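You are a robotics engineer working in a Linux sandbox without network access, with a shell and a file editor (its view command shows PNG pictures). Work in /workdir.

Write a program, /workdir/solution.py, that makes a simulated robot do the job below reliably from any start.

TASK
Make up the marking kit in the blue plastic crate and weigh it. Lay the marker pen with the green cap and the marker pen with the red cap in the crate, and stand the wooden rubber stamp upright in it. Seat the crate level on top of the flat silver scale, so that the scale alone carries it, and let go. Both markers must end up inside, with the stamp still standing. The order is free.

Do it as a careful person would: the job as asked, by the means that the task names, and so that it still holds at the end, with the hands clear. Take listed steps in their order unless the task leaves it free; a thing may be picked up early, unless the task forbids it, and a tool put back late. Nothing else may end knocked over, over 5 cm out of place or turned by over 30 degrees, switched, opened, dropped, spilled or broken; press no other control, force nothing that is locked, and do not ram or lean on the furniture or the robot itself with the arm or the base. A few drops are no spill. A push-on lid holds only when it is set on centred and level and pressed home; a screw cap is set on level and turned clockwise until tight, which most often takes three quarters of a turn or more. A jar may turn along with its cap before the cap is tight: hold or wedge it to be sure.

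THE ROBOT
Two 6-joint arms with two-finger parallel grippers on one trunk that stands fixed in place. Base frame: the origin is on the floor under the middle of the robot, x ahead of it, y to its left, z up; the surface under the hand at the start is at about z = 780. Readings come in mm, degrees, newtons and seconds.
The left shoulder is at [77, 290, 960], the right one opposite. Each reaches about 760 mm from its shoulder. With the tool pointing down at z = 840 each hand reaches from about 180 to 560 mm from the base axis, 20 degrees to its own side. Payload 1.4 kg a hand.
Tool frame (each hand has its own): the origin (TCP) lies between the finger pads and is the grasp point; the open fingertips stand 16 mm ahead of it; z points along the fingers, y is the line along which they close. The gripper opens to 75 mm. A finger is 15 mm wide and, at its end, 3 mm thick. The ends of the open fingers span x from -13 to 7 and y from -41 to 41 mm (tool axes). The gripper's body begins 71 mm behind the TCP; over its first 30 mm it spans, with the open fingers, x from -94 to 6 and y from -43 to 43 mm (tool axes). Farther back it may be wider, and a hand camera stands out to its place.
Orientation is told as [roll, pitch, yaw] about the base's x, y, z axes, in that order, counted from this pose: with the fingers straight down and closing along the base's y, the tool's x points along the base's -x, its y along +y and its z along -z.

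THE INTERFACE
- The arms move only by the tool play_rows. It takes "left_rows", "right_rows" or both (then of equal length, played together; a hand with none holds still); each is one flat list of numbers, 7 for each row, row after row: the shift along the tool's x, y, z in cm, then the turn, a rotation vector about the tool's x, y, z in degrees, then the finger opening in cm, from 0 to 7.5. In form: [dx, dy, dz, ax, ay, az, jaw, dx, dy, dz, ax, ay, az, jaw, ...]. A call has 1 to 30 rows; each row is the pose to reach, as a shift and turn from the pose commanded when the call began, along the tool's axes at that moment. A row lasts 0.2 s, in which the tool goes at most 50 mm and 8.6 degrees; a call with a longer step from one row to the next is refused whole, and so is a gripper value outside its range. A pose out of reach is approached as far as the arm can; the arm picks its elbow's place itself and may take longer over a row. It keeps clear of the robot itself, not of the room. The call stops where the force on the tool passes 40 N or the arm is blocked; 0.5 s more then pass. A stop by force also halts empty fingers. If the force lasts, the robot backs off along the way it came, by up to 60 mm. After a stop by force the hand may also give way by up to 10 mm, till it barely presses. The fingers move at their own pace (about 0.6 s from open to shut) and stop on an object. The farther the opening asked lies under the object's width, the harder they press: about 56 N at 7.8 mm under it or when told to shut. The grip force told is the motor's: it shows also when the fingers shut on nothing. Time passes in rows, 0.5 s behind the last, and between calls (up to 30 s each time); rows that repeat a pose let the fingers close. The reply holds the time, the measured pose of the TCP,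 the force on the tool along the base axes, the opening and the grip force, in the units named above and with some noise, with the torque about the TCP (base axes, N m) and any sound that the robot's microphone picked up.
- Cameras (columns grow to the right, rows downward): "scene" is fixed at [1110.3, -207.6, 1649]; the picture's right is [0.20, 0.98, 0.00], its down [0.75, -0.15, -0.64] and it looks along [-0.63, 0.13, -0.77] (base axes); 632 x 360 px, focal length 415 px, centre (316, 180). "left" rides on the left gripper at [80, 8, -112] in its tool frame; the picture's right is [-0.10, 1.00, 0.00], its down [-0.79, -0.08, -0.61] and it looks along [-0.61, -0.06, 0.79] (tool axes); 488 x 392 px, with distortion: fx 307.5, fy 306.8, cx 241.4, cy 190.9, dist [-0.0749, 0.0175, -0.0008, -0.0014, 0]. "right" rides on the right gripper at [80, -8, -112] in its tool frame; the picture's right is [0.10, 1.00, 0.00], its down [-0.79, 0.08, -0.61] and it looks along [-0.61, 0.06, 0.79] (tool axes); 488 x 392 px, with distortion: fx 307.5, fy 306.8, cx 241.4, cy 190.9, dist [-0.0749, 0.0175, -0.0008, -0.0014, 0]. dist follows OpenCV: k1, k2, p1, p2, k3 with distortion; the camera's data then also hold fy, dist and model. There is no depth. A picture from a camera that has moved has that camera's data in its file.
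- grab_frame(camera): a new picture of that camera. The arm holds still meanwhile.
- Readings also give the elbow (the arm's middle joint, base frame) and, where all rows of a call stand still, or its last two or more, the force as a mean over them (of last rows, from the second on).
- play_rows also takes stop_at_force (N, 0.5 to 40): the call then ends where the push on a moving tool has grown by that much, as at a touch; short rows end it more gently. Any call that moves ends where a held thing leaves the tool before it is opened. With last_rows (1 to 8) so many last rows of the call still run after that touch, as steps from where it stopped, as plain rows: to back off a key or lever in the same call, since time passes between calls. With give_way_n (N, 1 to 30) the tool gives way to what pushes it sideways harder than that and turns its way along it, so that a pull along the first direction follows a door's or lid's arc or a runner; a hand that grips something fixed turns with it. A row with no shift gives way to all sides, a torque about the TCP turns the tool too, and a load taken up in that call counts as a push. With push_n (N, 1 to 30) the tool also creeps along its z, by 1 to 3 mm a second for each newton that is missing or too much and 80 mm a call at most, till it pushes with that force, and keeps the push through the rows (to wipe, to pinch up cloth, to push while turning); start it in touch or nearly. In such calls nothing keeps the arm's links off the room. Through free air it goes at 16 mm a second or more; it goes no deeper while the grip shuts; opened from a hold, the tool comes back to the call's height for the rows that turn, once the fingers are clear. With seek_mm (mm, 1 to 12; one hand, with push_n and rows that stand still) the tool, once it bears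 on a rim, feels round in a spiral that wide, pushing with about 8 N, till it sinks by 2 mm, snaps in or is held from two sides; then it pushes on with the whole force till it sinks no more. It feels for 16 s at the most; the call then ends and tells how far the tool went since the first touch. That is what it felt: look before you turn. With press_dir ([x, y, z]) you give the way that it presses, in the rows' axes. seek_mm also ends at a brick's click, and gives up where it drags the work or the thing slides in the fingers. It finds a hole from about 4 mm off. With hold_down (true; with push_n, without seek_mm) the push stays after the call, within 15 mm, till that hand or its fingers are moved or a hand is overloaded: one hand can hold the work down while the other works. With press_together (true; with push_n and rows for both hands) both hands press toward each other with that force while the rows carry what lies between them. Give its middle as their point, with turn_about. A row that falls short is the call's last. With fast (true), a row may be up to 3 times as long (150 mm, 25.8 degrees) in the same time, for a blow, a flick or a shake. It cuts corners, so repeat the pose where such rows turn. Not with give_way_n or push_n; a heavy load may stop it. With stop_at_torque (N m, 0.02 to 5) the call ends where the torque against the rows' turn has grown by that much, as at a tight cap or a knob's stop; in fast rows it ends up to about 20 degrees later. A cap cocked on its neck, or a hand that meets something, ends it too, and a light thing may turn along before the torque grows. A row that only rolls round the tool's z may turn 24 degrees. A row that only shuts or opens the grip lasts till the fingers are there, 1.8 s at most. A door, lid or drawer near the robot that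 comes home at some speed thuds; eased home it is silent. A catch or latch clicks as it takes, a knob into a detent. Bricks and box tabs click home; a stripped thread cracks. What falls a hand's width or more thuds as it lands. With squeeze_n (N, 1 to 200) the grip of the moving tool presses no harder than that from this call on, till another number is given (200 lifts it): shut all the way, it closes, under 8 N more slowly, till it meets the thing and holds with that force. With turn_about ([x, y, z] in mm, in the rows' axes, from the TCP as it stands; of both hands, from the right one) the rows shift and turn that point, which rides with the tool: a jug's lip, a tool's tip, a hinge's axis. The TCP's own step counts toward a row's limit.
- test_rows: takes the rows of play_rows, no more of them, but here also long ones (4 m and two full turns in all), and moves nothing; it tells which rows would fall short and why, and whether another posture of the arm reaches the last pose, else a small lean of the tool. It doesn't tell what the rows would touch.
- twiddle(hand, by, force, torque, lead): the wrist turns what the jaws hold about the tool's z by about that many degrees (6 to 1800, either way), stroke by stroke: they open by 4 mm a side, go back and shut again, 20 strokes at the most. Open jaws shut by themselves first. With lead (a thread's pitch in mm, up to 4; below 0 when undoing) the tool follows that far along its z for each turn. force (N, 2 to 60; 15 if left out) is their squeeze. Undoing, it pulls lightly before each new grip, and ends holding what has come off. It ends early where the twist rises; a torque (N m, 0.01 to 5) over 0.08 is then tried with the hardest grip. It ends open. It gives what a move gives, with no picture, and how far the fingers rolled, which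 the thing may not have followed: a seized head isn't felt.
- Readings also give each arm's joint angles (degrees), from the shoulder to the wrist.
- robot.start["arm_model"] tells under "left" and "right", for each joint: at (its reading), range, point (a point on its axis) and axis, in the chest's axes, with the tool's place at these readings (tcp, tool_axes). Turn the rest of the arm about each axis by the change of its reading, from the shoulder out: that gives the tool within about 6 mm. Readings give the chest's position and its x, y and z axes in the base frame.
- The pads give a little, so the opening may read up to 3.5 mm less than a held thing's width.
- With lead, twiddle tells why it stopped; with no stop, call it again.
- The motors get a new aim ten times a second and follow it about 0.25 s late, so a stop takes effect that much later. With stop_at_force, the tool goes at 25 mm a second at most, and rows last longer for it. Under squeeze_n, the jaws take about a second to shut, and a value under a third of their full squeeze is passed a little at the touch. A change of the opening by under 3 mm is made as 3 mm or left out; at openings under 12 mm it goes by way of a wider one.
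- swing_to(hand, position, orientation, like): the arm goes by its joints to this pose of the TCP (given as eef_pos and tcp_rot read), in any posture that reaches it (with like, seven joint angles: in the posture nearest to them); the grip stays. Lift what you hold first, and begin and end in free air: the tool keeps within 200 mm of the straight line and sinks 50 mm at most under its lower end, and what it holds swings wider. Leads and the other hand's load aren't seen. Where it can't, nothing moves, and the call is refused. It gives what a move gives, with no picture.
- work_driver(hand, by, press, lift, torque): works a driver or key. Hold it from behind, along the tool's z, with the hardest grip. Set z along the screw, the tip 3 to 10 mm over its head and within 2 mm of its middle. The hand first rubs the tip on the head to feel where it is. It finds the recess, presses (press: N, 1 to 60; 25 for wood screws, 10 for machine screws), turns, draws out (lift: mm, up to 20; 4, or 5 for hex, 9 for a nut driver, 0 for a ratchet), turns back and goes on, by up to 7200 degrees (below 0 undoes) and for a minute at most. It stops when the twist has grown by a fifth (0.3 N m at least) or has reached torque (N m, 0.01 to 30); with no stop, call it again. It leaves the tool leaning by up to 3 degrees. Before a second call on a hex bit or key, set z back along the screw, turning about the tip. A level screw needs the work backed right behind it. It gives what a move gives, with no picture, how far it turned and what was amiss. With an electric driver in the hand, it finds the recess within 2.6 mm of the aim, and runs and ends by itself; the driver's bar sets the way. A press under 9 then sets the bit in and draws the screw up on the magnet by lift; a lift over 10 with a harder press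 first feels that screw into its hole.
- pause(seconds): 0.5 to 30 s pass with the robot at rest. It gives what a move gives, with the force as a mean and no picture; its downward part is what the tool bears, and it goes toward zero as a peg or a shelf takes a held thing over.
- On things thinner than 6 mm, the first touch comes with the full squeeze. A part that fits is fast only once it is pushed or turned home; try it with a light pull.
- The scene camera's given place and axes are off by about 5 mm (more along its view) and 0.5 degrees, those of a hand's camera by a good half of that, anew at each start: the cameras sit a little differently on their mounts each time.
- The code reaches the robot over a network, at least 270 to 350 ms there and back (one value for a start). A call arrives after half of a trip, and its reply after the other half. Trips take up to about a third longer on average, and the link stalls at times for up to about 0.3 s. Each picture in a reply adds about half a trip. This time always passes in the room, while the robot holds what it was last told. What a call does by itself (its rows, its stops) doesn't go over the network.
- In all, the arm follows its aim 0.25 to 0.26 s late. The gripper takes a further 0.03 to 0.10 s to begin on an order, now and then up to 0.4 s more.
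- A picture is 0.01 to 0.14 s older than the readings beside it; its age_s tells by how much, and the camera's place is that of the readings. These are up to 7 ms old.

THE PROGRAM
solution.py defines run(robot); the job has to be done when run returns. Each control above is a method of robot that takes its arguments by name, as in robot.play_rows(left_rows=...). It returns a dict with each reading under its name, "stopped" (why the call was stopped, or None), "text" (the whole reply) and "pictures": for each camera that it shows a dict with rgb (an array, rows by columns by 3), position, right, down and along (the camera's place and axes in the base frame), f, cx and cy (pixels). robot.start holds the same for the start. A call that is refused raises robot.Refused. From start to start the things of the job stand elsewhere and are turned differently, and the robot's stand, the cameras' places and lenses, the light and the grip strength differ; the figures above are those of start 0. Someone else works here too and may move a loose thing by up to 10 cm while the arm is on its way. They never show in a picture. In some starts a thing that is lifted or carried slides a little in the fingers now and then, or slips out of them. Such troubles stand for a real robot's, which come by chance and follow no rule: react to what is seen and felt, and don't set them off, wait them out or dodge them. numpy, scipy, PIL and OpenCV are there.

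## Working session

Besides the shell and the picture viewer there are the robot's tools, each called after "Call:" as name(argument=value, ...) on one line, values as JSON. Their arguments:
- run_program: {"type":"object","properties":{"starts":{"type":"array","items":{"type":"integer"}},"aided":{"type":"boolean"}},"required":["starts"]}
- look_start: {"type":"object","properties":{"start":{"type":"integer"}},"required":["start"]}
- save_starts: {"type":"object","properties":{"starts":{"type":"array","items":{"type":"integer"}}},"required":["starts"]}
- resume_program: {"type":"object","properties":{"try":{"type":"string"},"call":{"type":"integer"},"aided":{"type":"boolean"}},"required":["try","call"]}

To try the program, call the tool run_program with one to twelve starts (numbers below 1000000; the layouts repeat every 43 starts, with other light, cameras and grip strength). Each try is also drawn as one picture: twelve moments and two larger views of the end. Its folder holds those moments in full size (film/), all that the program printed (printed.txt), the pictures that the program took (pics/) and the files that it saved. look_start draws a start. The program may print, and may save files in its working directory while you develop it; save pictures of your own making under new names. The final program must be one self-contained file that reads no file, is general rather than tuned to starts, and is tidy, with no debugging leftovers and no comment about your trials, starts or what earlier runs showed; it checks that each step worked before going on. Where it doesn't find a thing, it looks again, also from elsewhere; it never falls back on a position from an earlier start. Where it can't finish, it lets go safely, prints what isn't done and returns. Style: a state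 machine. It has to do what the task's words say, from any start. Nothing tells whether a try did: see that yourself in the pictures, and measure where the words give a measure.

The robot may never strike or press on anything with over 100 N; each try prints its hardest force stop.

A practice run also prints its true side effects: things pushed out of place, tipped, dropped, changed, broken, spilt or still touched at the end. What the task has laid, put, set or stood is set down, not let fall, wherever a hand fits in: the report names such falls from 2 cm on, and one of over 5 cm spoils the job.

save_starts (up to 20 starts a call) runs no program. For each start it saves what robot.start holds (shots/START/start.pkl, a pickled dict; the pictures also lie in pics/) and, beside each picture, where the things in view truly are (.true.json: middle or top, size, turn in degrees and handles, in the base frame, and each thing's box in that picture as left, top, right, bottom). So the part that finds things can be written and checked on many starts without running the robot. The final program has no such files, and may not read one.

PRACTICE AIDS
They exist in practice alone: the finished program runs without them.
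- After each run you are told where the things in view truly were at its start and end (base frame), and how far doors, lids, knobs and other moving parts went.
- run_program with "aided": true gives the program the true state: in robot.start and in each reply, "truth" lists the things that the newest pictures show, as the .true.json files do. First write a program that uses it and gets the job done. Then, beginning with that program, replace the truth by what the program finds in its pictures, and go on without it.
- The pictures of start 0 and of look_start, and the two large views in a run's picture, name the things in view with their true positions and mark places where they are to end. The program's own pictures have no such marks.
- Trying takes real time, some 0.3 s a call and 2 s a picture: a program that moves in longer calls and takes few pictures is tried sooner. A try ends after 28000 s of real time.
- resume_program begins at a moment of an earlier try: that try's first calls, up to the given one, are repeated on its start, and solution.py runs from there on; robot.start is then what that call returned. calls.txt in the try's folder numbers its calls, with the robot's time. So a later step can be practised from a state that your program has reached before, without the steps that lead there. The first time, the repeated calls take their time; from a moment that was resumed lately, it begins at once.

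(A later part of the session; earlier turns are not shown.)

```bash
cd /workdir; cat src/a_head.py src/b_vision.py
```

```text
"""Make up the marking kit in the blue crate and seat the crate on the scale.

Lengths are in mm and angles in radians, in the robot's base frame, unless a name says otherwise.
"""
from dataclasses import dataclass, field

import cv2
import numpy as np
from scipy import ndimage, optimize
from scipy.spatial.transform import Rotation

TABLE = 780.0
UP = np.array([0.0, 0.0, 1.0])
CRATE_HALF = np.array([200.0, 150.0])
CRATE_HEIGHT, CRATE_FLOOR, CRATE_WALL = 170.0, 12.0, 12.0
SCALE_HALF, SCALE_HEIGHT = np.array([120.0, 105.0]), 18.0
PARCEL_HALF, PARCEL_HEIGHT = np.array([112.0, 60.0]), 64.0
LABEL_HALF = np.array([75.0, 50.0])
PEN_HALF, PEN_RADIUS = 67.5, 9.0
KNOB_HEIGHT, KNOB_RADIUS = 61.0, 17.0
rad = np.radians


# ---------------------------------------------------------------- geometry

def turn(axis, angle):
    """Rotation matrix (or a stack of them) about the axis 'x', 'y' or 'z'."""
    angle = np.asarray(angle, float)
    k = 'xyz'.index(axis)
    i, j = (k + 1) % 3, (k + 2) % 3
    matrix = np.zeros(angle.shape + (3, 3))
    matrix[..., k, k] = 1
    matrix[..., i, i] = matrix[..., j, j] = np.cos(angle)
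    matrix[..., j, i], matrix[..., i, j] = np.sin(angle), -np.sin(angle)
    return matrix


def wrap(angle, period=2 * np.pi):
    return (angle + period / 2) % period - period / 2


def unit(vector):
    return vector / np.linalg.norm(vector, axis=-1, keepdims=True)


def grid(*axes):
    """All combinations of the given values, one in each row."""
    return np.stack(np.meshgrid(*axes, indexing='ij'), -1).reshape(-1, len(axes)).astype(float)


@dataclass
class Pose:
    p: np.ndarray
    R: np.ndarray = field(default_factory=lambda: np.eye(3))

    @staticmethod
    def flat(x, y, z, yaw=0.0):
        return Pose(np.array([x, y, z], float), turn('z', yaw))

    @property
    def yaw(self):
        return float(np.arctan2(self.R[1, 0], self.R[0, 0]))

    def to_base(self, points):
        return np.asarray(points, float) @ self.R.T + self.p

    def to_local(self, points):
        return (np.asarray(points, float) - self.p) @ self.R

    def inverse(self):
        return Pose(-self.p @ self.R, self.R.T)

    def shifted(self, shift):
        return Pose(self.p + shift, self.R)

    def __matmul__(self, other):
        return Pose(self.to_base(other.p), self.R @ other.R)

    def angle_to(self, other):
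        return float(Rotation.from_matrix(self.R.T @ other.R).magnitude())

    def line_to(self, other, step, step_angle=rad(6)):
        """Poses on the straight way to another pose, this one left out."""
        spin = Rotation.from_matrix(self.R.T @ other.R).as_rotvec()
        count = int(max(np.linalg.norm(other.p - self.p) / step, np.linalg.norm(spin) / step_angle)) + 1
        return [Pose(self.p + share * (other.p - self.p), self.R @ Rotation.from_rotvec(share * spin).as_matrix())
                for share in np.arange(1, count + 1) / count]


@dataclass
class Box:
    pose: Pose
    half: np.ndarray

    @staticmethod
    def standing(foot, half, height):
        return Box(foot @ Pose(UP * height / 2), np.array([half[0], half[1], height / 2]))

    def distance(self, points):
        """Signed distance of points from the box."""
        beyond = np.abs(self.pose.to_local(points)) - self.half
        return np.linalg.norm(np.maximum(beyond, 0), axis=-1) + np.minimum(beyond.max(-1), 0)


def outline(half, corner, spacing):
    """Points round a rounded rectangle, and the outward normal at each."""
    points, normals = [], []
    for quarter in range(4):
        along, across = (half[1], half[0]) if quarter % 2 == 0 else half
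        spin = turn('z', quarter * np.pi / 2)[:2, :2]
        for offset in np.linspace(corner - along, along - corner, int(2 * (along - corner) / spacing) + 1):
            points.append(spin @ [across, offset])
            normals.append(spin @ [1.0, 0.0])
        diagonal = np.sqrt([0.5, 0.5])
        points.append(spin @ ([across - corner, along - corner] + corner * diagonal))
        normals.append(spin @ diagonal)
    return np.array(points), np.array(normals)


def at_height(points, z):
    return np.concatenate([points, np.full(points.shape[:-1] + (1,), float(z))], -1)


# ---------------------------------------------------------------- seeing

def ramp(value, low, high):
    return np.clip((value - low) / (high - low), 0, 1)


class View:
    """One picture, with its camera and a map (0 to 1) for each colour of interest."""

    def __init__(self, picture):
        axes = np.array([picture['right'], picture['down'], picture['along']], float).T
        self.pose = Pose(np.array(picture['position'], float), axes)
        self.focal = np.array([picture['f'], picture.get('fy', picture['f'])], float)
        self.centre = np.array([picture['cx'], picture['cy']], float)
        self.dist = np.array(picture.get('dist', np.zeros(5)), float)
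        rgb = cv2.GaussianBlur(np.asarray(picture['rgb'], np.float32), (0, 0), 0.6)
        level = np.log(rgb + 12)
        chroma = level - level[..., 1:2]
        greyish = (np.abs(chroma).max(-1) < 0.35) & (rgb.max(-1) < 245) & (rgb.max(-1) > 20)
        if greyish.any():
            level -= np.median(chroma[greyish], 0)
        r, g, b = np.moveaxis(level, -1, 0)
        hue = (r - g) / np.maximum(r - b, 0.05)
        self.light = level.min(-1)
        self.colour = {
            'blue': ramp(np.minimum(b - g, 0.6 * (b - r)), 0.1, 0.3),
            'green': ramp(g - np.maximum(r, b), 0.12, 0.34),
            'red': ramp(r - g, 0.25, 0.6) * ramp(hue, 0.62, 0.8),
            'wood': ramp(r - b, 0.2, 0.5) * ramp(hue, 0.8, 0.62) * ramp(hue, 0.1, 0.25),
        }
        self.hidden = np.zeros(r.shape, np.uint8)

    def project(self, points):
        local = self.pose.to_local(points)
        depth = np.maximum(local[..., 2], 1.0)
        x, y = np.clip(local[..., 0] / depth, -2, 2), np.clip(local[..., 1] / depth, -2, 2)
        k1, k2, p1, p2, k3 = self.dist
        r2 = x * x + y * y
        gain = 1 + r2 * (k1 + r2 * (k2 + r2 * k3))
        bent = [x * gain + 2 * p1 * x * y + p2 * (r2 + 2 * x * x), y * gain + p1 * (r2 + 2 * y * y) + 2 * p2 * x * y]
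        return np.stack(bent, -1) * self.focal + self.centre

    def on_plane(self, pixel, z):
        """The point at height z that a pixel shows, and the size of that pixel there."""
        flat = ((np.asarray(pixel, float) - self.centre) / self.focal).reshape(1, 1, 2)
        ray = self.pose.R @ np.append(cv2.undistortPoints(flat, np.eye(3), self.dist).ravel(), 1)
        depth = (z - self.pose.p[2]) / min(ray[2], -1e-3)
        return self.pose.p + depth * ray, depth / self.focal[0]

    def sample(self, image, pixels, outside=0.0):
        return ndimage.map_coordinates(image, [pixels[..., 1], pixels[..., 0]], order=1, cval=outside)

    def draw(self, parts):
        """The silhouette of convex parts, each given by its corner points."""
        mask = np.zeros(self.light.shape, np.uint8)
        for part in parts:
            hull = cv2.convexHull(np.round(self.project(part) * 16).astype(np.int32))
            cv2.fillConvexPoly(mask, hull, 1, shift=4)
        return mask

    def hide(self, centres, radii):
        """Mark what lies behind these balls as unseen."""
        depths = self.pose.to_local(centres)[:, 2]
        for pixel, radius, depth in zip(self.project(centres), radii, depths):
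            if depth > 1.5 * radius:
                cv2.circle(self.hidden, tuple(int(v) for v in pixel), int(radius * self.focal[0] / depth) + 3, 1, -1)

    def blobs(self, colour, z, least, most):
        """Places at height z, within the work area, of patches of a colour with an area between two bounds."""
        mask = cv2.morphologyEx((self.colour[colour] > 0.5).astype(np.uint8), cv2.MORPH_CLOSE, np.ones((5, 5)))
        _, _, stats, middles = cv2.connectedComponentsWithStats(mask)
        found = []
        for pixels, middle in zip(stats[1:, cv2.CC_STAT_AREA], middles[1:]):
            place, size = self.on_plane(middle, z)
            if pixels >= 4 and least < pixels * size ** 2 < most and in_work_area(place):
                found.append((pixels * size ** 2, place))
        return [place for _, place in sorted(found, key=lambda blob: -blob[0])[:5]]


def in_work_area(place):
    return 170 < place[0] < 1050 and abs(place[1]) < 640


def narrow_down(score, best, spans, rounds=5, count=5):
    """Climb a score, which takes a stack of guesses, on ever finer grids."""
    steps = grid(*[np.linspace(-1, 1, count)] * len(best))
    spans, value = np.array(spans, float), 0.0
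    for _ in range(rounds):
        guesses = best + steps * spans
        values = score(guesses)
        best, value, spans = guesses[values.argmax()], float(values.max()), spans * 0.5
    return best, value


def spread(guesses, points, z):
    """Model points set at each guess of (x, y, yaw)."""
    return points @ np.swapaxes(turn('z', guesses[:, 2]), 1, 2) + at_height(guesses[:, None, :2], z)


def simplex(cost, first, steps):
    first = np.array(first, float)
    corners = np.vstack([first, first + np.diag(steps)])
    options = dict(initial_simplex=corners, maxfev=110 * len(first), xatol=0.2, fatol=1e-4)
    result = optimize.minimize(cost, first, method='Nelder-Mead', options=options)
    return result.x, float(result.fun)


def overlap(view, mask, parts):
    """Shared part of a mask and a model's silhouette over their union, with unseen pixels left out."""
    seen = 1 - view.hidden
    drawn = view.draw(parts) & seen
    shared = cv2.countNonZero(drawn & mask)
    return shared / max(cv2.countNonZero(drawn | (mask & seen)), 1)


SCALE_TOP = at_height(outline(SCALE_HALF, 16, 8)[0], SCALE_HEIGHT)
CRATE_HULL = np.vstack([at_height(outline(CRATE_HALF - inset, 14, 400)[0], z) for inset, z in ((3, 2), (0, 168))])


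def crate_patch(view):
    """The largest blue patch of the work area, with its slots and holes filled in."""
    mask = cv2.morphologyEx((view.colour['blue'] > 0.6).astype(np.uint8), cv2.MORPH_CLOSE, np.ones((3, 3)))
    mask = cv2.morphologyEx(ndimage.binary_fill_holes(mask).astype(np.uint8), cv2.MORPH_OPEN, np.ones((7, 7)))
    _, labels, stats, middles = cv2.connectedComponentsWithStats(mask)
    for label in np.argsort(-stats[1:, cv2.CC_STAT_AREA]) + 1:
        place, size = view.on_plane(middles[label], TABLE + CRATE_HEIGHT / 2)
        if in_work_area(place) and stats[label, cv2.CC_STAT_AREA] * size ** 2 > 20000:
            return (labels == label).astype(np.uint8), place
    return None, None


def crate_pose(stand, scale=None):
    """The middle of the underside for a stand (x, y, yaw, lean); a lean raises the right side.

    The crate is as low as the table and the scale let it be.
    """
    x, y, yaw, lean = stand
    pose = Pose(np.array([x, y, 0.0]), turn('z', yaw) @ turn('x', -lean))
    height = TABLE + abs(np.sin(lean)) * (CRATE_HALF[1] - 5)
    if scale is not None:
        below = pose.to_local(scale.to_base(SCALE_TOP) - UP * (TABLE + SCALE_HEIGHT))
        covered = (np.abs(below[:, :2]) < CRATE_HALF - 15).all(-1)
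        if covered.any():
            height = max(height, TABLE + SCALE_HEIGHT + below[covered, 2].max())
    return pose.shifted(UP * height)


def resting_lean(stand, scale):
    """The lean that the crate takes by itself."""
    return min(rad(np.arange(0, 12, 0.5)), key=lambda lean: crate_pose([*stand[:3], lean], scale).p[2])


def fit_crate(view, scale, lean, guess=None):
    """The stand (x, y, yaw, lean) of a crate with a known lean, from its silhouette, or None."""
    mask, place = crate_patch(view)
    if mask is None:
        return None

    def stand(v):
        return np.array([v[0], v[1], wrap(rad(v[2]), np.pi), lean])

    def cost(v):
        return -overlap(view, mask, [crate_pose(stand(v), scale).to_base(CRATE_HULL)])

    firsts = sorted(([*place[:2], yaw] for yaw in range(-90, 90, 15)), key=cost)[:2]
    if guess is not None:
        firsts[1] = [*guess[:2], np.degrees(guess[2])]
    best, _ = min((simplex(cost, first, [15, 15, 4]) for first in firsts), key=lambda fit: fit[1])
    best, value = simplex(cost, best, [5, 5, 1.5])
    return stand(best) if -value > 0.85 else None


def fit_rim(view, rim):
    """The outer edge of the crate's right rim near a pose on it (x along it, y inward): (pose, score)."""
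    line = grid(np.linspace(-50, 90, 29), [0], [0])

    def score(guesses):
        trial = np.stack([np.zeros(len(guesses)), *guesses.T], -1)
        inner, outer = (view.project(rim.to_base(spread(trial, line + [0, off, 0], 0))) for off in (4, -3))
        seen = (view.sample(view.hidden, inner, 1) == 0) & (view.sample(view.hidden, outer, 1) == 0)
        step = view.sample(view.colour['blue'], inner) - view.sample(view.colour['blue'], outer)
        return (step * seen).sum(-1) / (seen.sum(-1) + 4)

    guesses = grid(np.arange(-50, 51, 3), rad(np.arange(-12, 13, 2)))
    (shift, yaw), value = narrow_down(score, guesses[score(guesses).argmax()], [3, rad(2)], 3)
    return rim @ Pose.flat(0, shift, 0, yaw), value


def fit_plate(view, half, z, middle, reach, clear_of, bright=False):
    """The flat rounded rectangle at height z, near a middle and clear of a box, whose edges show best: (pose, score)."""
    cell = 3.0
    count = int((reach + np.linalg.norm(half) + 15) / cell)
    steps = np.arange(-count, count + 1) * cell
    places = at_height(grid(steps, steps).reshape(len(steps), -1, 2) + middle[:2], z)
    pixels = view.project(places)
    blocked = cv2.dilate(np.maximum(view.hidden, view.colour['blue'] > 0.6).astype(np.uint8), np.ones((5, 5)))
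    seen = cv2.erode((view.sample(blocked, pixels, 1) == 0).astype(np.float32), np.ones((5, 5)))
    grain = view.on_plane(view.project(at_height(middle[:2], z)), z)[1]
    light = view.sample(cv2.GaussianBlur(view.light, (0, 0), max(0.3, 0.4 * cell / grain)), pixels)
    light = cv2.GaussianBlur(light, (0, 0), 0.8)
    slope_x, slope_y = np.gradient(light)
    points, normals = outline(half, 16, cell)
    size = 2 * int(np.linalg.norm(half) / cell + 2) + 1
    inside = (np.abs(steps)[:, None] <= reach) & (np.abs(steps) <= reach) & (clear_of.distance(places) > 0.7 * half[1])

    def gather(image, offsets):
        kernel = np.zeros((size, size), np.float32)
        np.add.at(kernel, tuple(np.round(offsets / cell).astype(int).T + size // 2), 1 / len(offsets))
        return cv2.filter2D(image.astype(np.float32), -1, kernel, borderType=cv2.BORDER_CONSTANT)

    def firm(slope):
        return slope / (np.abs(slope) + 0.04)

    face = grid(np.arange(14 - half[0], half[0] - 14, 6), np.arange(14 - half[1], half[1] - 14, 6))
    roughness = firm(np.hypot(slope_x, slope_y)) * seen
    best = (None, -1.0)
    for yaw in rad(np.arange(-90, 90, 2.5)):
        spin = turn('z', yaw)[:2, :2]
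        total = 0
        for axis in (0, 1):
            across, along = spin[:, axis], spin[:, 1 - axis]
            edge = firm(slope_x * across[0] + slope_y * across[1])
            clutter = np.abs(firm(slope_x * along[0] + slope_y * along[1]))
            for sign in (1, -1):
                side = points[normals[:, axis] * sign > 0.9] @ spin.T
                total = total + gather(((-sign * edge if bright else np.abs(edge)) - 0.7 * clutter) * seen, side) / 4
        score = total / (gather(seen, points @ spin.T) + 0.25) * 1.25
        if not bright:
            score = score - 0.4 * gather(roughness, face @ spin.T) / (gather(seen, face @ spin.T) + 0.01)
        row, column = np.unravel_index(np.where(inside, score, -1).argmax(), score.shape)
        if score[row, column] > best[1]:
            best = (Pose.flat(middle[0] + steps[row], middle[1] + steps[column], TABLE, yaw), float(score[row, column]))
    return best


PEN_CAP = grid(np.linspace(22, 63, 6), [-5, 0, 5], [0])
PEN_TAIL = grid([-64], [-4, 0, 4], [0])
PEN_BARREL = grid(np.linspace(-54, 12, 7), [-4, 4], [0])
PEN_FLANKS = grid(np.linspace(-54, 12, 7), [-16, 16], [0])
PEN_AROUND = np.vstack([grid(np.linspace(22, 63, 5), [-15, 15], [0]), grid([-73, 73], [-4, 0, 4], [0]), PEN_BARREL])


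def fit_pen(view, colour, floor):
    """The pen with a cap of this colour lying at a floor's height: (pose with x toward the cap, score)."""
    z = floor + PEN_RADIUS
    tint = view.colour[colour]

    def score(guesses):
        def read(image, points, outside=0.0):
            return view.sample(image, view.project(spread(guesses, points, z)), outside)
        flanks = read(view.light, PEN_FLANKS, 9.0)
        contrast = ramp(read(view.light, PEN_BARREL) - flanks, 0, 0.9).mean(-1)
        return (read(tint, PEN_CAP).mean(-1) + 0.35 * read(tint, PEN_TAIL).mean(-1) + 0.65 * contrast
                - 1.2 * read(tint, PEN_AROUND).mean(-1)) / 2

    best = (None, 0.0)
    for place in view.blobs(colour, z, 20, 2500):
        along, yaw = grid([-63, -52, -42, -32, -22, 64], rad(np.arange(0, 360, 5))).T
        guesses = np.stack([place[0] + along * np.cos(yaw), place[1] + along * np.sin(yaw), yaw], -1)
        for first in guesses[np.argsort(-score(guesses))[:3]]:
            (x, y, heading), value = narrow_down(score, first, [8, 8, rad(7)])
            if value > best[1]:
                best = (Pose.flat(x, y, z, heading), value)
    return best


def ball(radius, z):
    lift, around = rad(grid(np.arange(-75, 90, 25), np.arange(0, 360, 24))).T
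    return radius * np.stack([np.cos(lift) * np.cos(around), np.cos(lift) * np.sin(around), np.sin(lift)], -1) + z * UP


STAMP_PARTS = [grid([-30, 30], [-15, 15], [4, 22]), np.vstack([ball(6.5, 26), ball(7.5, 46)]), ball(KNOB_RADIUS, KNOB_HEIGHT)]
STAMP_RESTS = {
    'upright': Pose(np.zeros(3)),
    'on its face': Pose(np.array([0, -30.0, 16.5]), turn('x', -np.pi / 2)),
    'on its end': Pose(np.array([-30.0, 0, 31]), turn('y', rad(109))),
}


def fit_stamp(view, floor, rest='upright'):
    """The stamp, resting in the given way at a floor's height: (pose of the middle of its sole, score)."""
    wood = (view.colour['wood'] > 0.5).astype(np.uint8)
    best = (None, 0.0)
    for place in view.blobs('wood', floor + (35 if rest == 'upright' else 16), 120, 7000)[:2]:
        mask = wood & view.draw([place + ball(65, 0)])

        def pose(v):
            return Pose.flat(place[0] + v[0], place[1] + v[1], floor, rad(v[2])) @ STAMP_RESTS[rest]

        def cost(v):
            return -overlap(view, mask, [pose(v).to_base(part) for part in STAMP_PARTS])

        firsts = sorted(grid([-12, 0, 12], [-12, 0, 12], np.arange(0, 180 if rest == 'upright' else 360, 30)), key=cost)
        fit, value = min((simplex(cost, first, [6, 6, 15]) for first in firsts[:3]), key=lambda fit: fit[1])
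        if -value > best[1]:
            best = (pose(fit), -value)
    return best
```

```bash
cd /workdir; cat src/c_motion.py
```

```text
# ---------------------------------------------------------------- the arms

SIDES, OTHER = {'left': 1, 'right': -1}, {'left': 'right', 'right': 'left'}
FINGERS_DOWN = np.diag([-1.0, 1.0, -1.0])
UPPER_ARM, FOREARM, FOREARM_CRANK = 264.0, float(np.hypot(245, 60)), float(np.arctan2(60, 245))
SHOULDER_OUT, WRIST_LINK, WRIST_TO_TCP = 20.0, 74.0, np.array([44.0, 0.0, 166.3])
LOWEST, HIGHEST = rad([-100, -60, 25, -80, 25, -113]), rad([100, 112, 160, 85, 155, 113])
FINGERTIP, WIDE_OPEN = 16.0, 75.0
NO_LOAD = np.zeros((0, 4))


def shoulder(side):
    return np.array([60.0, 300.0 * SIDES[side], 960.0])


def tool_axes(yaw, roll, pitch):
    """Fingers down, pitched about their closing line, rolled and then turned."""
    return turn('z', yaw) @ turn('x', roll) @ turn('y', pitch) @ FINGERS_DOWN


def arm_plane(heading):
    """The normal of the plane that the arm works in, and its directions by their angle below the level."""
    out = np.stack([np.cos(heading), np.sin(heading), 0 * heading], -1)
    return np.cross(UP, out), lambda dip: out * np.cos(dip)[..., None] - UP * np.sin(dip)[..., None]


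def forward(side, joints):
    """Tool place, tool axes and balls (middles, radii) round the arm for a stack of joint angles."""
    heading, lean, bend, nod, swivel, spin = np.moveaxis(joints, -1, 0)
    normal, direction = arm_plane(heading)
    dip = lean + bend - np.pi / 2
    elbow = shoulder(side) + SHOULDER_OUT * direction(0 * dip) + UPPER_ARM * direction(lean - np.pi / 2)
    wrist = elbow + FOREARM * direction(dip - FOREARM_CRANK)
    link, under = direction(dip + nod), direction(dip + nod + np.pi / 2)
    z = link * np.sin(swivel)[..., None] + normal * np.cos(swivel)[..., None]
    x = under * np.cos(spin)[..., None] + np.cross(z, under) * np.sin(spin)[..., None]
    axes = np.stack([x, np.cross(z, x), z], -1)
    knuckle = wrist + WRIST_LINK * link
    middles = [knuckle - 65 * under + 5 * link, wrist, elbow] + [wrist - back * direction(dip) for back in (60, 120, 180)]
    return knuckle + axes @ WRIST_TO_TCP, axes, (np.stack(middles, -2), np.array([40.0, 42, 45, 30, 30, 30]))


def inverse(side, place, axes):
    """Joint angles for a stack of tool poses, and the least angle left to a joint's limit (below 0: out of reach)."""
    x, z = axes[..., 0], axes[..., 2]
    knuckle = place - axes @ WRIST_TO_TCP - shoulder(side)
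    heading = np.arctan2(knuckle[..., 1], knuckle[..., 0])
    normal, direction = arm_plane(heading)
    out = direction(0 * heading)
    dip = np.arctan2(-z[..., 2], (z * out).sum(-1))
    wrist = knuckle - WRIST_LINK * direction(dip) - SHOULDER_OUT * out
    fold = np.arccos(np.clip(((wrist ** 2).sum(-1) - UPPER_ARM ** 2 - FOREARM ** 2) / (2 * UPPER_ARM * FOREARM), -1, 1))
    lean = (np.arctan2((wrist * out).sum(-1), wrist[..., 2])
            - np.arctan2(FOREARM * np.sin(fold), UPPER_ARM + FOREARM * np.cos(fold)))
    bend = fold + FOREARM_CRANK
    under = direction(dip + np.pi / 2)
    spin = np.arctan2((x * np.cross(z, under)).sum(-1), (x * under).sum(-1))
    swivel = np.arccos(np.clip((z * normal).sum(-1), -1, 1))
    joints = np.stack([heading, lean, bend, dip - lean - bend + np.pi / 2, swivel, spin], -1)
    return joints, np.minimum(joints - LOWEST, HIGHEST - joints).min(-1)


def hand_balls(side, jaw):
    """Balls (x, y, z, radius) round the hand in its tool frame; the first four are the fingertips."""
    finger = [(-6, 1.5, 12, 4), (2, 1.5, 12, 4), (-4, 3, -8, 9), (-8, 7, -30, 13), (-8, 12, -56, 15),
              (-35, 10, -57, 14), (-60, 10, -64, 12), (-85, 8, -66, 12)]
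    balls = [(x, sign * (jaw / 2 + y), z, radius) for x, y, z, radius in finger for sign in (1, -1)]
    balls += [(x, y, -84, 19) for x in (-12, -45, -78) for y in (-28, 0, 28)]
    balls += [(-44, 0, -120, 32), (-44, 0, -160, 34), (20, 0, -118, 10), (50, 0, -115, 10), (82, 8 * SIDES[side], -114, 21)]
    return np.array(balls, float)


def body_balls(side, joints, jaw, load=NO_LOAD):
    """Middles and radii of the balls round the load, the hand and the arm, in that order."""
    place, axes, (middles, radii) = forward(side, joints)
    balls = np.vstack([load, hand_balls(side, jaw)])
    on_tool = place[..., None, :] + balls[:, :3] @ np.swapaxes(axes, -1, -2)
    return np.concatenate([on_tool, middles], -2), np.concatenate([balls[:, 3], radii])


def gaps(middles, radii, boxes):
    """For each ball, its distance from the nearest box."""
    least = np.full(middles.shape[:-1], 200.0)
    for box in boxes:
        least = np.minimum(least, box.distance(middles.reshape(-1, 3)).reshape(least.shape))
    return least - radii


def plan_way(side, start, goal, boxes, jaw, load=NO_LOAD):
    """Joint angles at the corners of a way that keeps clear of the boxes and the table, or None."""
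    shares = np.linspace(0, 1, 11)[1:, None]
    weights = np.array([2.5, 2.5, 2, 1.2, 1, 0.6])

    def clearance(joints):
        middles, radii = body_balls(side, joints, jaw, load)
        return np.minimum(gaps(middles, radii, boxes), middles[..., 2] - radii - TABLE + 10).min(-1)

    def judge(vias):
        ends = np.ones((len(vias), 1, 1))
        corners = np.concatenate([start * ends, vias, goal * ends], 1)
        legs = np.diff(corners, axis=1)
        free = clearance(corners[:, :-1, None] + shares * legs[:, :, None])
        lengths = np.linalg.norm(legs * weights, axis=-1)
        crowding = (np.maximum(45 - free, 0) / 20) ** 3
        return (lengths * (1 + 3 * crowding.mean(-1))).sum(-1) + crowding.max((1, 2)), free.min((1, 2))

    seeds = []
    for first, last in rad(grid([0, 10, 20, 32, 45], [0, 10, 20, 32, 45])):
        a, b = start - first * np.eye(6)[1], goal - last * np.eye(6)[1]
        seeds.append([a, (a + b) / 2, b])
    vias = np.clip(seeds, LOWEST, HIGHEST)
    wanted = min(35.0, clearance(start) - 2, clearance(goal) - 2)
    random = np.random.default_rng(0)
    for attempt in range(16):
        costs, least = judge(vias)
        order = np.argsort(costs)
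        best, free = vias[order[0]], least[order[0]]
        if free >= wanted and (attempt >= 4 or free >= 35):
            break
        noise = random.normal(size=(80, 3, 6)) * (random.random((80, 3, 1)) < 0.6) * 0.3 * 0.88 ** attempt / weights
        vias = np.vstack([best[None], np.clip(vias[order[random.integers(6, size=80)]] + noise, LOWEST, HIGHEST)])
    return np.vstack([start, best, goal]) if free >= min(wanted - 3, 8) else None


class Setback(Exception):
    """A step did not work; the job takes a new look and goes on from there."""


class Arm:
    """One arm. Its soft joints leave the tool's pose some way off the aim that was commanded."""

    def __init__(self, robot, side):
        self.robot, self.side = robot, side
        self.note(robot.start)
        self.aim = self.pose
        self.jaw = min(self.width, WIDE_OPEN)
        self.load = NO_LOAD

    def note(self, reply):
        axes = Rotation.from_euler('xyz', reply[f'{self.side}_tcp_rot'], degrees=True).as_matrix() @ FINGERS_DOWN
        self.pose = Pose(np.array(reply[f'{self.side}_eef_pos'], float), axes)
        self.width = max(float(reply[f'{self.side}_gripper_width']), 0.0)
        self.joints = inverse(self.side, self.pose.p, self.pose.R)[0]

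    def play(self, aims, **options):
        """Go through aims, given in the base frame. Returns why the arm stopped, or None."""
        for first in range(0, len(aims), 30):
            rows = []
            for aim in aims[first:first + 30]:
                step = self.aim.inverse() @ aim
                rows += [*step.p / 10, *Rotation.from_matrix(step.R).as_rotvec(degrees=True), self.jaw / 10]
            reply = self.robot.play_rows(**{f'{self.side}_rows': [float(v) for v in rows]}, **options)
            self.note(reply)
            self.aim = self.pose if reply['stopped'] else aim
            if reply['stopped']:
                return reply['stopped']
        return None

    def follow(self, aims):
        stopped = aims and self.play(self.aim.line_to(aims[0], 40.0, rad(8)) + aims[1:])
        if stopped:
            raise Setback(f'the {self.side} arm was stopped: {stopped}')

    def move(self, aim, step=20.0):
        self.follow(self.aim.line_to(aim, step))

    def nudge(self, goal, step=20.0):
        """Change the aim by what the tool lacks of a pose."""
        self.move(Pose(self.aim.p + goal.p - self.pose.p, goal.R @ self.pose.R.T @ self.aim.R), step)

    def set_jaw(self, jaw, **options):
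        self.jaw = jaw
        self.play([self.aim] * (4 if jaw == 0 else 2), **options)

    def settle_at(self, pose):
        """Name a nearby pose outright, so that the aim is known exactly again."""
        angles = Rotation.from_matrix(pose.R @ FINGERS_DOWN).as_euler('xyz', degrees=True)
        self.note(self.robot.swing_to(hand=self.side, position=pose.p.tolist(), orientation=angles.tolist()))
        self.aim = pose

    def way_to(self, goal, boxes):
        """Poses on a way to another pose that is clear of the boxes."""
        joints = inverse(self.side, goal.p, goal.R)[0]
        corners = plan_way(self.side, self.joints, joints, boxes, max(self.width, self.jaw), self.load)
        if corners is None:
            raise Setback(f'there is no free way for the {self.side} arm')
        poses = []
        for a, b in zip(corners, corners[1:]):
            places, axes, _ = forward(self.side, np.linspace(a, b, 41))
            spins = Rotation.from_matrix(np.swapaxes(axes[:-1], 1, 2) @ axes[1:]).magnitude()
            count = int(40 * max(np.linalg.norm(np.diff(places, axis=0), axis=1).max() / 32, spins.max() / rad(7))) + 1
            poses += map(Pose, *forward(self.side, np.linspace(a, b, count + 1)[1:])[:2])
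        return poses

    def reach(self, goal, boxes):
        self.follow(self.way_to(goal, boxes))

    def look(self):
        """A picture of the hand's camera, with the hand's own parts marked as unseen."""
        view = View(self.robot.grab_frame(camera=self.side)['pictures'][self.side])
        finger = np.vstack([grid([-9, 8], [-1.5, 5], [17]), grid([-45, 6], [-1.5, 30], [-60])]) + [0, self.width / 2, 0]
        parts = [finger, finger * [1, -1, 1], grid([-95, 6], [-68, 68], [-59, -110])]
        view.hidden = view.draw([self.pose.to_base(part) for part in parts])
        return view
```

```bash
cd /workdir; cat src/d_plan.py
```

```text
# ---------------------------------------------------------------- planning

HOVER = 70.0
PEN_JAW, STAMP_JAW = 50.0, WIDE_OPEN
PEN_IN_TOOL, KNOB_IN_TOOL = np.array([-2.0, 0.0, 7.0]), np.array([-3.0, 0.0, -3.0])
PEN_BALLS = grid(np.linspace(-59, 59, 8), [0], [0], [PEN_RADIUS])
STAMP_BALLS = np.array([[0, 0, KNOB_HEIGHT, KNOB_RADIUS], [-16, 0, 15, 19], [16, 0, 15, 19], [0, 0, 36, 9]])
DRAW_LEAN, SEAT_LEAN = rad(11), rad(8)


@dataclass
class Thing:
    """A part of the kit: a pen (named by its cap's colour) or the stamp."""
    name: str
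    pose: Pose = None
    sure: bool = False
    in_crate: Pose = None
    tries: int = 0

    @property
    def is_pen(self):
        return self.name != 'stamp'

    @property
    def title(self):
        return f'the {self.name} marker' if self.is_pen else 'the stamp'

    @property
    def jaw(self):
        return PEN_JAW if self.is_pen else STAMP_JAW

    @property
    def squeeze(self):
        return 40.0

    @property
    def sure_score(self):
        return 0.42 if self.is_pen else 0.55

    @property
    def upright(self):
        return self.pose.R[2, 2] > 0.9

    @property
    def packed(self):
        return self.in_crate is not None and self.upright

    def fits(self, width):
        return 12 < width < 25 if self.is_pen else 25 < width < 39

    def retreat(self, axes):
        """The shift that frees open fingers, with these axes, from the thing."""
        return 45 * UP if self.is_pen else -HOVER * axes[..., 2]

    def balls(self, pose):
        balls = PEN_BALLS if self.is_pen else STAMP_BALLS
        return np.column_stack([pose.to_base(balls[:, :3]), balls[:, 3]])

    def box(self):
        if self.is_pen:
            return Box(self.pose, np.array([PEN_HALF, PEN_RADIUS, PEN_RADIUS]))
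        return Box.standing(self.pose, [31, KNOB_RADIUS], KNOB_HEIGHT + KNOB_RADIUS)


@dataclass
class Choice:
    """A tool pose with its cost, and the pose that the thing has with it."""
    cost: float = np.inf
    tool: Pose = None
    thing: Pose = None


def crate_walls(crate):
    (long, wide), half = CRATE_HALF, CRATE_WALL / 2
    return [Box.standing(crate @ Pose(sign * np.array(middle)), size, CRATE_HEIGHT) for sign in (1, -1)
            for middle, size in (([long - half, 0, 0], [half, wide]), ([0, wide - half, 0], [long, half]))]


def rate(side, places, axes, backs, boxes, ground, jaw, load=NO_LOAD, room=40.0, least=6.0):
    """The cost of tool poses and of the straight ways back from them: near joint limits, boxes or the ground."""
    stops = places + np.multiply.outer([0, 0.5, 1], np.broadcast_to(backs, places.shape))
    joints, slack = inverse(side, stops, np.broadcast_to(axes, stops.shape + (3,)))
    slack = slack.min(0)
    costs = np.full(len(places), np.inf)
    able = slack > 0
    if able.any():
        middles, radii = body_balls(side, joints[:, able], jaw, load)
        free = gaps(middles, radii, boxes)
        ends = len(load) + 6
        height = (middles[0, :, ends:, 2] - radii[ends:]).min(-1) - ground
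        tips, body = free[..., :ends].min((0, 2)), free[..., ends:].min((0, 2))
        cost = (4 * ramp(tips, 0.7 * room, 0) ** 2 + 8 * ramp(body, room, 0) ** 2 + 4 * ramp(height, 22, 0) ** 2
                + 1.5 * ramp(slack[able], rad(14), 0) ** 2)
        costs[able] = np.where((tips > 0) & (body > least) & (height > 6), cost, np.inf)
    return costs


def best_of_each(kinds, costs):
    """For each kind that has a finite cost, the index of its least."""
    return [np.where(kinds == kind, costs, np.inf).argmin() for kind in np.unique(kinds[np.isfinite(costs)])]


def pen_grasps(side, pen, boxes):
    """The best grasp of a lying pen for each pitch of the fingers along it."""
    along, flip, skew, roll, pitch = grid(
        [-40, -20, 0, 20, 40], [0, np.pi], rad([-24, -12, 0, 12, 24]), rad(np.arange(-28, 29, 7)), rad(np.arange(-45, 31, 7.5))).T
    axes = tool_axes(pen.yaw + flip + skew, roll, pitch)
    places = pen.p + np.outer(along, pen.R[:, 0]) - axes @ PEN_IN_TOOL
    costs = ((along / 32) ** 2 + (skew / rad(14)) ** 2 * (1 + (pitch / rad(25)) ** 2) + (roll / rad(18)) ** 2 + (pitch / rad(35)) ** 2
             + rate(side, places, axes, -HOVER * axes[..., 2], boxes, pen.p[2] - PEN_RADIUS, PEN_JAW))
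    grasps = []
    for i in best_of_each(pitch, costs):
        tool = Pose(places[i], axes[i])
        held = turn('z', pen.yaw + flip[i] + skew[i]) @ turn('x', roll[i]) @ turn('z', flip[i])
        grasps.append(Choice(costs[i], tool, Pose(tool.to_base(PEN_IN_TOOL) - along[i] * held[:, 0], held)))
    return grasps


def stamp_grasps(side, stamp, boxes):
    """The best grasp of the stamp's knob for each slant of the fingers to its handle."""
    yaw, roll, pitch = grid(rad(np.arange(0, 360, 10)), rad(np.arange(-24, 25, 8)), rad(np.arange(-50, 51, 10))).T
    axes = tool_axes(yaw, roll, pitch)
    ground = min(stamp.p[2], stamp.to_base(UP * KNOB_HEIGHT)[2] - KNOB_RADIUS)
    handle = stamp.R[:, 2] @ axes
    aside, slant = np.arcsin(handle[:, 1]), np.arctan2(handle[:, 0], -handle[:, 2])
    places = stamp.to_base(UP * KNOB_HEIGHT) - axes @ KNOB_IN_TOOL
    costs = ((aside / rad(18)) ** 2 + (roll / rad(40)) ** 2 + (pitch / rad(35)) ** 2 + 0.3 * np.cos(yaw - stamp.yaw) ** 2
             + rate(side, places, axes, -HOVER * axes[..., 2], boxes, ground, STAMP_JAW))
    costs[(np.abs(aside) > rad(25)) | (np.abs(slant) > rad(65))] = np.inf
    kinds = 100 * np.round(aside / rad(8)) + np.round(slant / rad(10))
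    return [Choice(costs[i], Pose(places[i], axes[i]), stamp) for i in best_of_each(kinds, costs)]


def plan_set_down(side, thing, hold, spots, spot_costs, boxes):
    """The best way to set down a thing, held at a pose in the tool frame, on one of the spots."""
    rolls = rad([-27, -18, -9, 0, 9, 18, 27]) if thing.is_pen else [0]
    index, yaw, roll = grid(np.arange(len(spots)), rad(np.arange(0, 360, 15)), rolls).T
    index = index.astype(int)
    level = hold.inverse()
    if thing.is_pen:
        upward = -hold.R[2]
        level = Pose(np.zeros(3), turn('x', np.arctan2(upward[1], upward[2]))) @ level
    lying = turn('z', yaw) @ turn('x', roll)
    middles = spots[index] + UP * PEN_RADIUS * thing.is_pen
    places, axes = middles + lying @ level.p, lying @ level.R
    backs = thing.retreat(axes)
    costs = (spot_costs[index] + (roll / rad(25)) ** 2 + 0.5 * np.cos(yaw) ** 2
             + rate(side, places, axes, backs, boxes, spots[0, 2], thing.jaw - 8, thing.balls(hold), room=45, least=14))
    i = costs.argmin()
    return Choice(costs[i], Pose(places[i], axes[i]), Pose(middles[i], turn('z', yaw[i])))


def plan_transfer(side, thing, spots, spot_costs, boxes):
    """The best grasp that allows the thing to be set down on one of the spots, with the cost of both."""
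    best = Choice()
    grasps = (pen_grasps if thing.is_pen else stamp_grasps)(side, thing.pose, boxes)
    for grasp in sorted(grasps, key=lambda choice: choice.cost):
        if grasp.cost < best.cost:
            cost = grasp.cost + plan_set_down(side, thing, grasp.tool.inverse() @ grasp.thing, spots, spot_costs, boxes).cost
            if cost < best.cost:
                best = Choice(cost, grasp.tool, grasp.thing)
    return best


def plan_rake(side, pen, boxes, near_edge):
    """A pose of the shut fingers behind a pen that can't be grasped, and the pull that brings it nearer."""
    best, best_pull = Choice(), None
    toward = unit((shoulder(side) - pen.pose.p) * [1, 1, 0])
    normal = pen.pose.R[:, 1] * np.sign(pen.pose.R[:, 1] @ toward)
    yaw, roll, pitch = grid(rad(np.arange(0, 360, 12)), rad(np.arange(-60, 61, 6)), rad(np.arange(-48, 49, 8))).T
    axes = tool_axes(yaw, roll, pitch)
    for slant, length in grid(rad([-45, -22, 0, 22, 45]), [70, 130]):
        pull = length * turn('z', slant) @ normal
        swept = np.vstack([pen.balls(pen.pose.shifted(share * pull)) for share in (0.3, 0.6, 0.9)])
        if gaps(swept[:, :3], swept[:, 3], boxes).min() < 15 or pull @ toward < 25 or pen.pose.p[0] + pull[0] < near_edge + 130:
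            continue
        places = pen.pose.p - 34 * unit(pull) / np.cos(slant) - 6 * UP - FINGERTIP * axes[..., 2]
        costs = sum(rate(side, places, axes, back, boxes, TABLE, 0.0) for back in (45 * UP, pull))
        costs += (np.arccos(-axes[:, 2, 2]) / rad(22)) ** 2 + (slant / rad(30)) ** 2 - pull @ toward / 50
        i = costs.argmin()
        if costs[i] < best.cost:
            best, best_pull = Choice(costs[i], Pose(places[i], axes[i])), pull
    return best, best_pull


def plan_look(side, point, boxes, walls):
    """A tool pose from which the hand's camera sees a point, past the fingers and the crate's walls."""
    yaw, roll, pitch, distance = grid(
        rad(np.arange(-150, 151, 15)), rad([-30, -15, 0, 15, 30]), rad(np.arange(-50, 21, 10)), [260, 320, 390, 470]).T
    axes = tool_axes(yaw, roll, pitch)
    sight = axes @ unit(np.array([-0.34, 0, 0.94]))
    places = point - distance[:, None] * sight - axes @ [80, 8 * SIDES[side], -112]
    line = point - np.arange(40, 300, 15)[:, None, None] * sight
    costs = ((np.arccos(-sight[:, 2]) / rad(30)) ** 2 + ((distance - 260) / 150) ** 2 + (roll / rad(40)) ** 2
             + 6 * ramp(gaps(line, 0, walls).min(0), 35, 0) ** 2
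             + rate(side, places, axes, np.zeros(3), boxes, TABLE + 60, WIDE_OPEN, room=70, least=30))
    i = costs.argmin()
    return Choice(costs[i], Pose(places[i], axes[i]))


def support_margin(scale, points):
    """How far points lie inside the outline of the scale."""
    return (SCALE_HALF - np.abs(scale.to_local(at_height(points, TABLE))[..., :2])).min(-1)


def parcel_gap(stands, parcels):
    """For a stack of crate stands, the distance of the crate's foot from the nearest parcel."""
    foot = spread(stands, at_height(outline(CRATE_HALF, 14, 20)[0], 0), TABLE + 40)
    return gaps(foot, 0, parcels).min(-1)


def seat_for_crate(scale, parcels, yaw_now):
    """The stand on the scale that is nearest to its middle and leaves room to the parcels."""
    dx, dy, yaw = grid(np.arange(-45, 1, 5), np.arange(0, 61, 5), rad([-6, -3, 0, 3, 6])).T
    stands = np.stack([scale.p[0] + dx, scale.p[1] + dy, yaw, 0 * yaw], -1)
    far = ramp(scale.p[0], 550, 750)
    costs = (((dx + 25 * far) / 25) ** 2 + ((dy - 10) / 30) ** 2 + (yaw / rad(4)) ** 2 + ((yaw - yaw_now) / rad(12)) ** 2
             + (np.maximum(28 - parcel_gap(stands, parcels), 0) / 7) ** 2
             + (np.maximum(60 - support_margin(scale, stands[:, :2]), 0) / 8) ** 2)
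    return stands[costs.argmin()]


def drawn_stand(stand, seat, share):
    """The crate's stand, with its right side raised, at a share of the way to its seat."""
    between = stand + share * (seat - stand)
    between[3] = np.interp(np.linalg.norm(seat[:2] - between[:2]), [0, 70], [SEAT_LEAN, DRAW_LEAN])
    return between


def overreach(stands, loads):
    """How far crate stands lie beyond the easy reach of the arms for their loads, which are (side, thing)."""
    return np.max([np.linalg.norm(stands[..., :2] - shoulder(side)[:2], axis=-1) - (640 if thing.is_pen else 580)
                   for side, thing in loads], axis=0)


def stand_within_reach(stand, loads, boxes, near_edge):
    """A stand nearer to the robot, that the crate can be slid to without meeting anything."""
    dx, dy, yaw = grid(np.arange(-200, 1, 10), np.arange(-30, 61, 10), [0, -stand[2] / 2, -stand[2]]).T
    stands = stand + np.stack([dx, dy, yaw, 0 * yaw], -1)
    rim = at_height(outline(CRATE_HALF, 14, 15)[0], 0)
    free = np.min([gaps(spread(stand + share * (stands - stand), rim, TABLE + 9), 0, boxes) for share in (0.4, 0.7, 1)], (0, 2))
    costs = ((np.maximum(overreach(stands, loads) + 15, 0) / 20) ** 2 + (dx / 150) ** 2 + (dy / 40) ** 2
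             + (stands[:, 2] / rad(12)) ** 2 + (np.maximum(40 - free, 0) / 10) ** 2
             + (np.maximum(near_edge + 80 - stands[:, 0], 0) / 5) ** 2)
    return stands[costs.argmin()]


def wall_retreat(axes):
    """The shift that takes open fingers, with these axes, off a wall of the crate."""
    return -HOVER * unit(axes[..., 2] - UP)


def plan_crate_grip(side, stand, seat, scale, boxes):
    """The tool's pose on the right wall, in the crate's frame, that serves for the whole way to the seat."""
    along, pitch, depth = grid(np.arange(-160, 41, 10), rad(np.arange(-60, -4, 5)), [18, 25, 32]).T
    local_axes = tool_axes(0 * pitch, 0 * pitch, pitch)
    local = np.stack([along, np.full_like(along, CRATE_WALL / 2 - CRATE_HALF[1]), CRATE_HEIGHT - depth], -1)
    balls = hand_balls(side, WIDE_OPEN)
    free = gaps(local[:, None] + balls[:, :3] @ np.swapaxes(local_axes, 1, 2), balls[:, 3], crate_walls(Pose(np.zeros(3))))
    free = free.min(-1)
    costs = np.where(free > 2, (along / 90) ** 2 + ((depth - 28) / 12) ** 2 + 3 * ramp(free, 18, 0) ** 2, np.inf)
    for crate in (crate_pose(stand, scale), crate_pose(seat, scale)):
        axes = crate.R @ local_axes
        costs += rate(side, crate.to_base(local), axes, wall_retreat(axes), boxes, TABLE, WIDE_OPEN)
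    for share in (0, 0.5, 1):
        crate = crate_pose(drawn_stand(stand, seat, share), scale)
        costs += rate(side, crate.to_base(local), crate.R @ local_axes, 12 * UP, boxes, TABLE, CRATE_WALL)
    i = costs.argmin()
    return Choice(costs[i], Pose(local[i], local_axes[i]))
```

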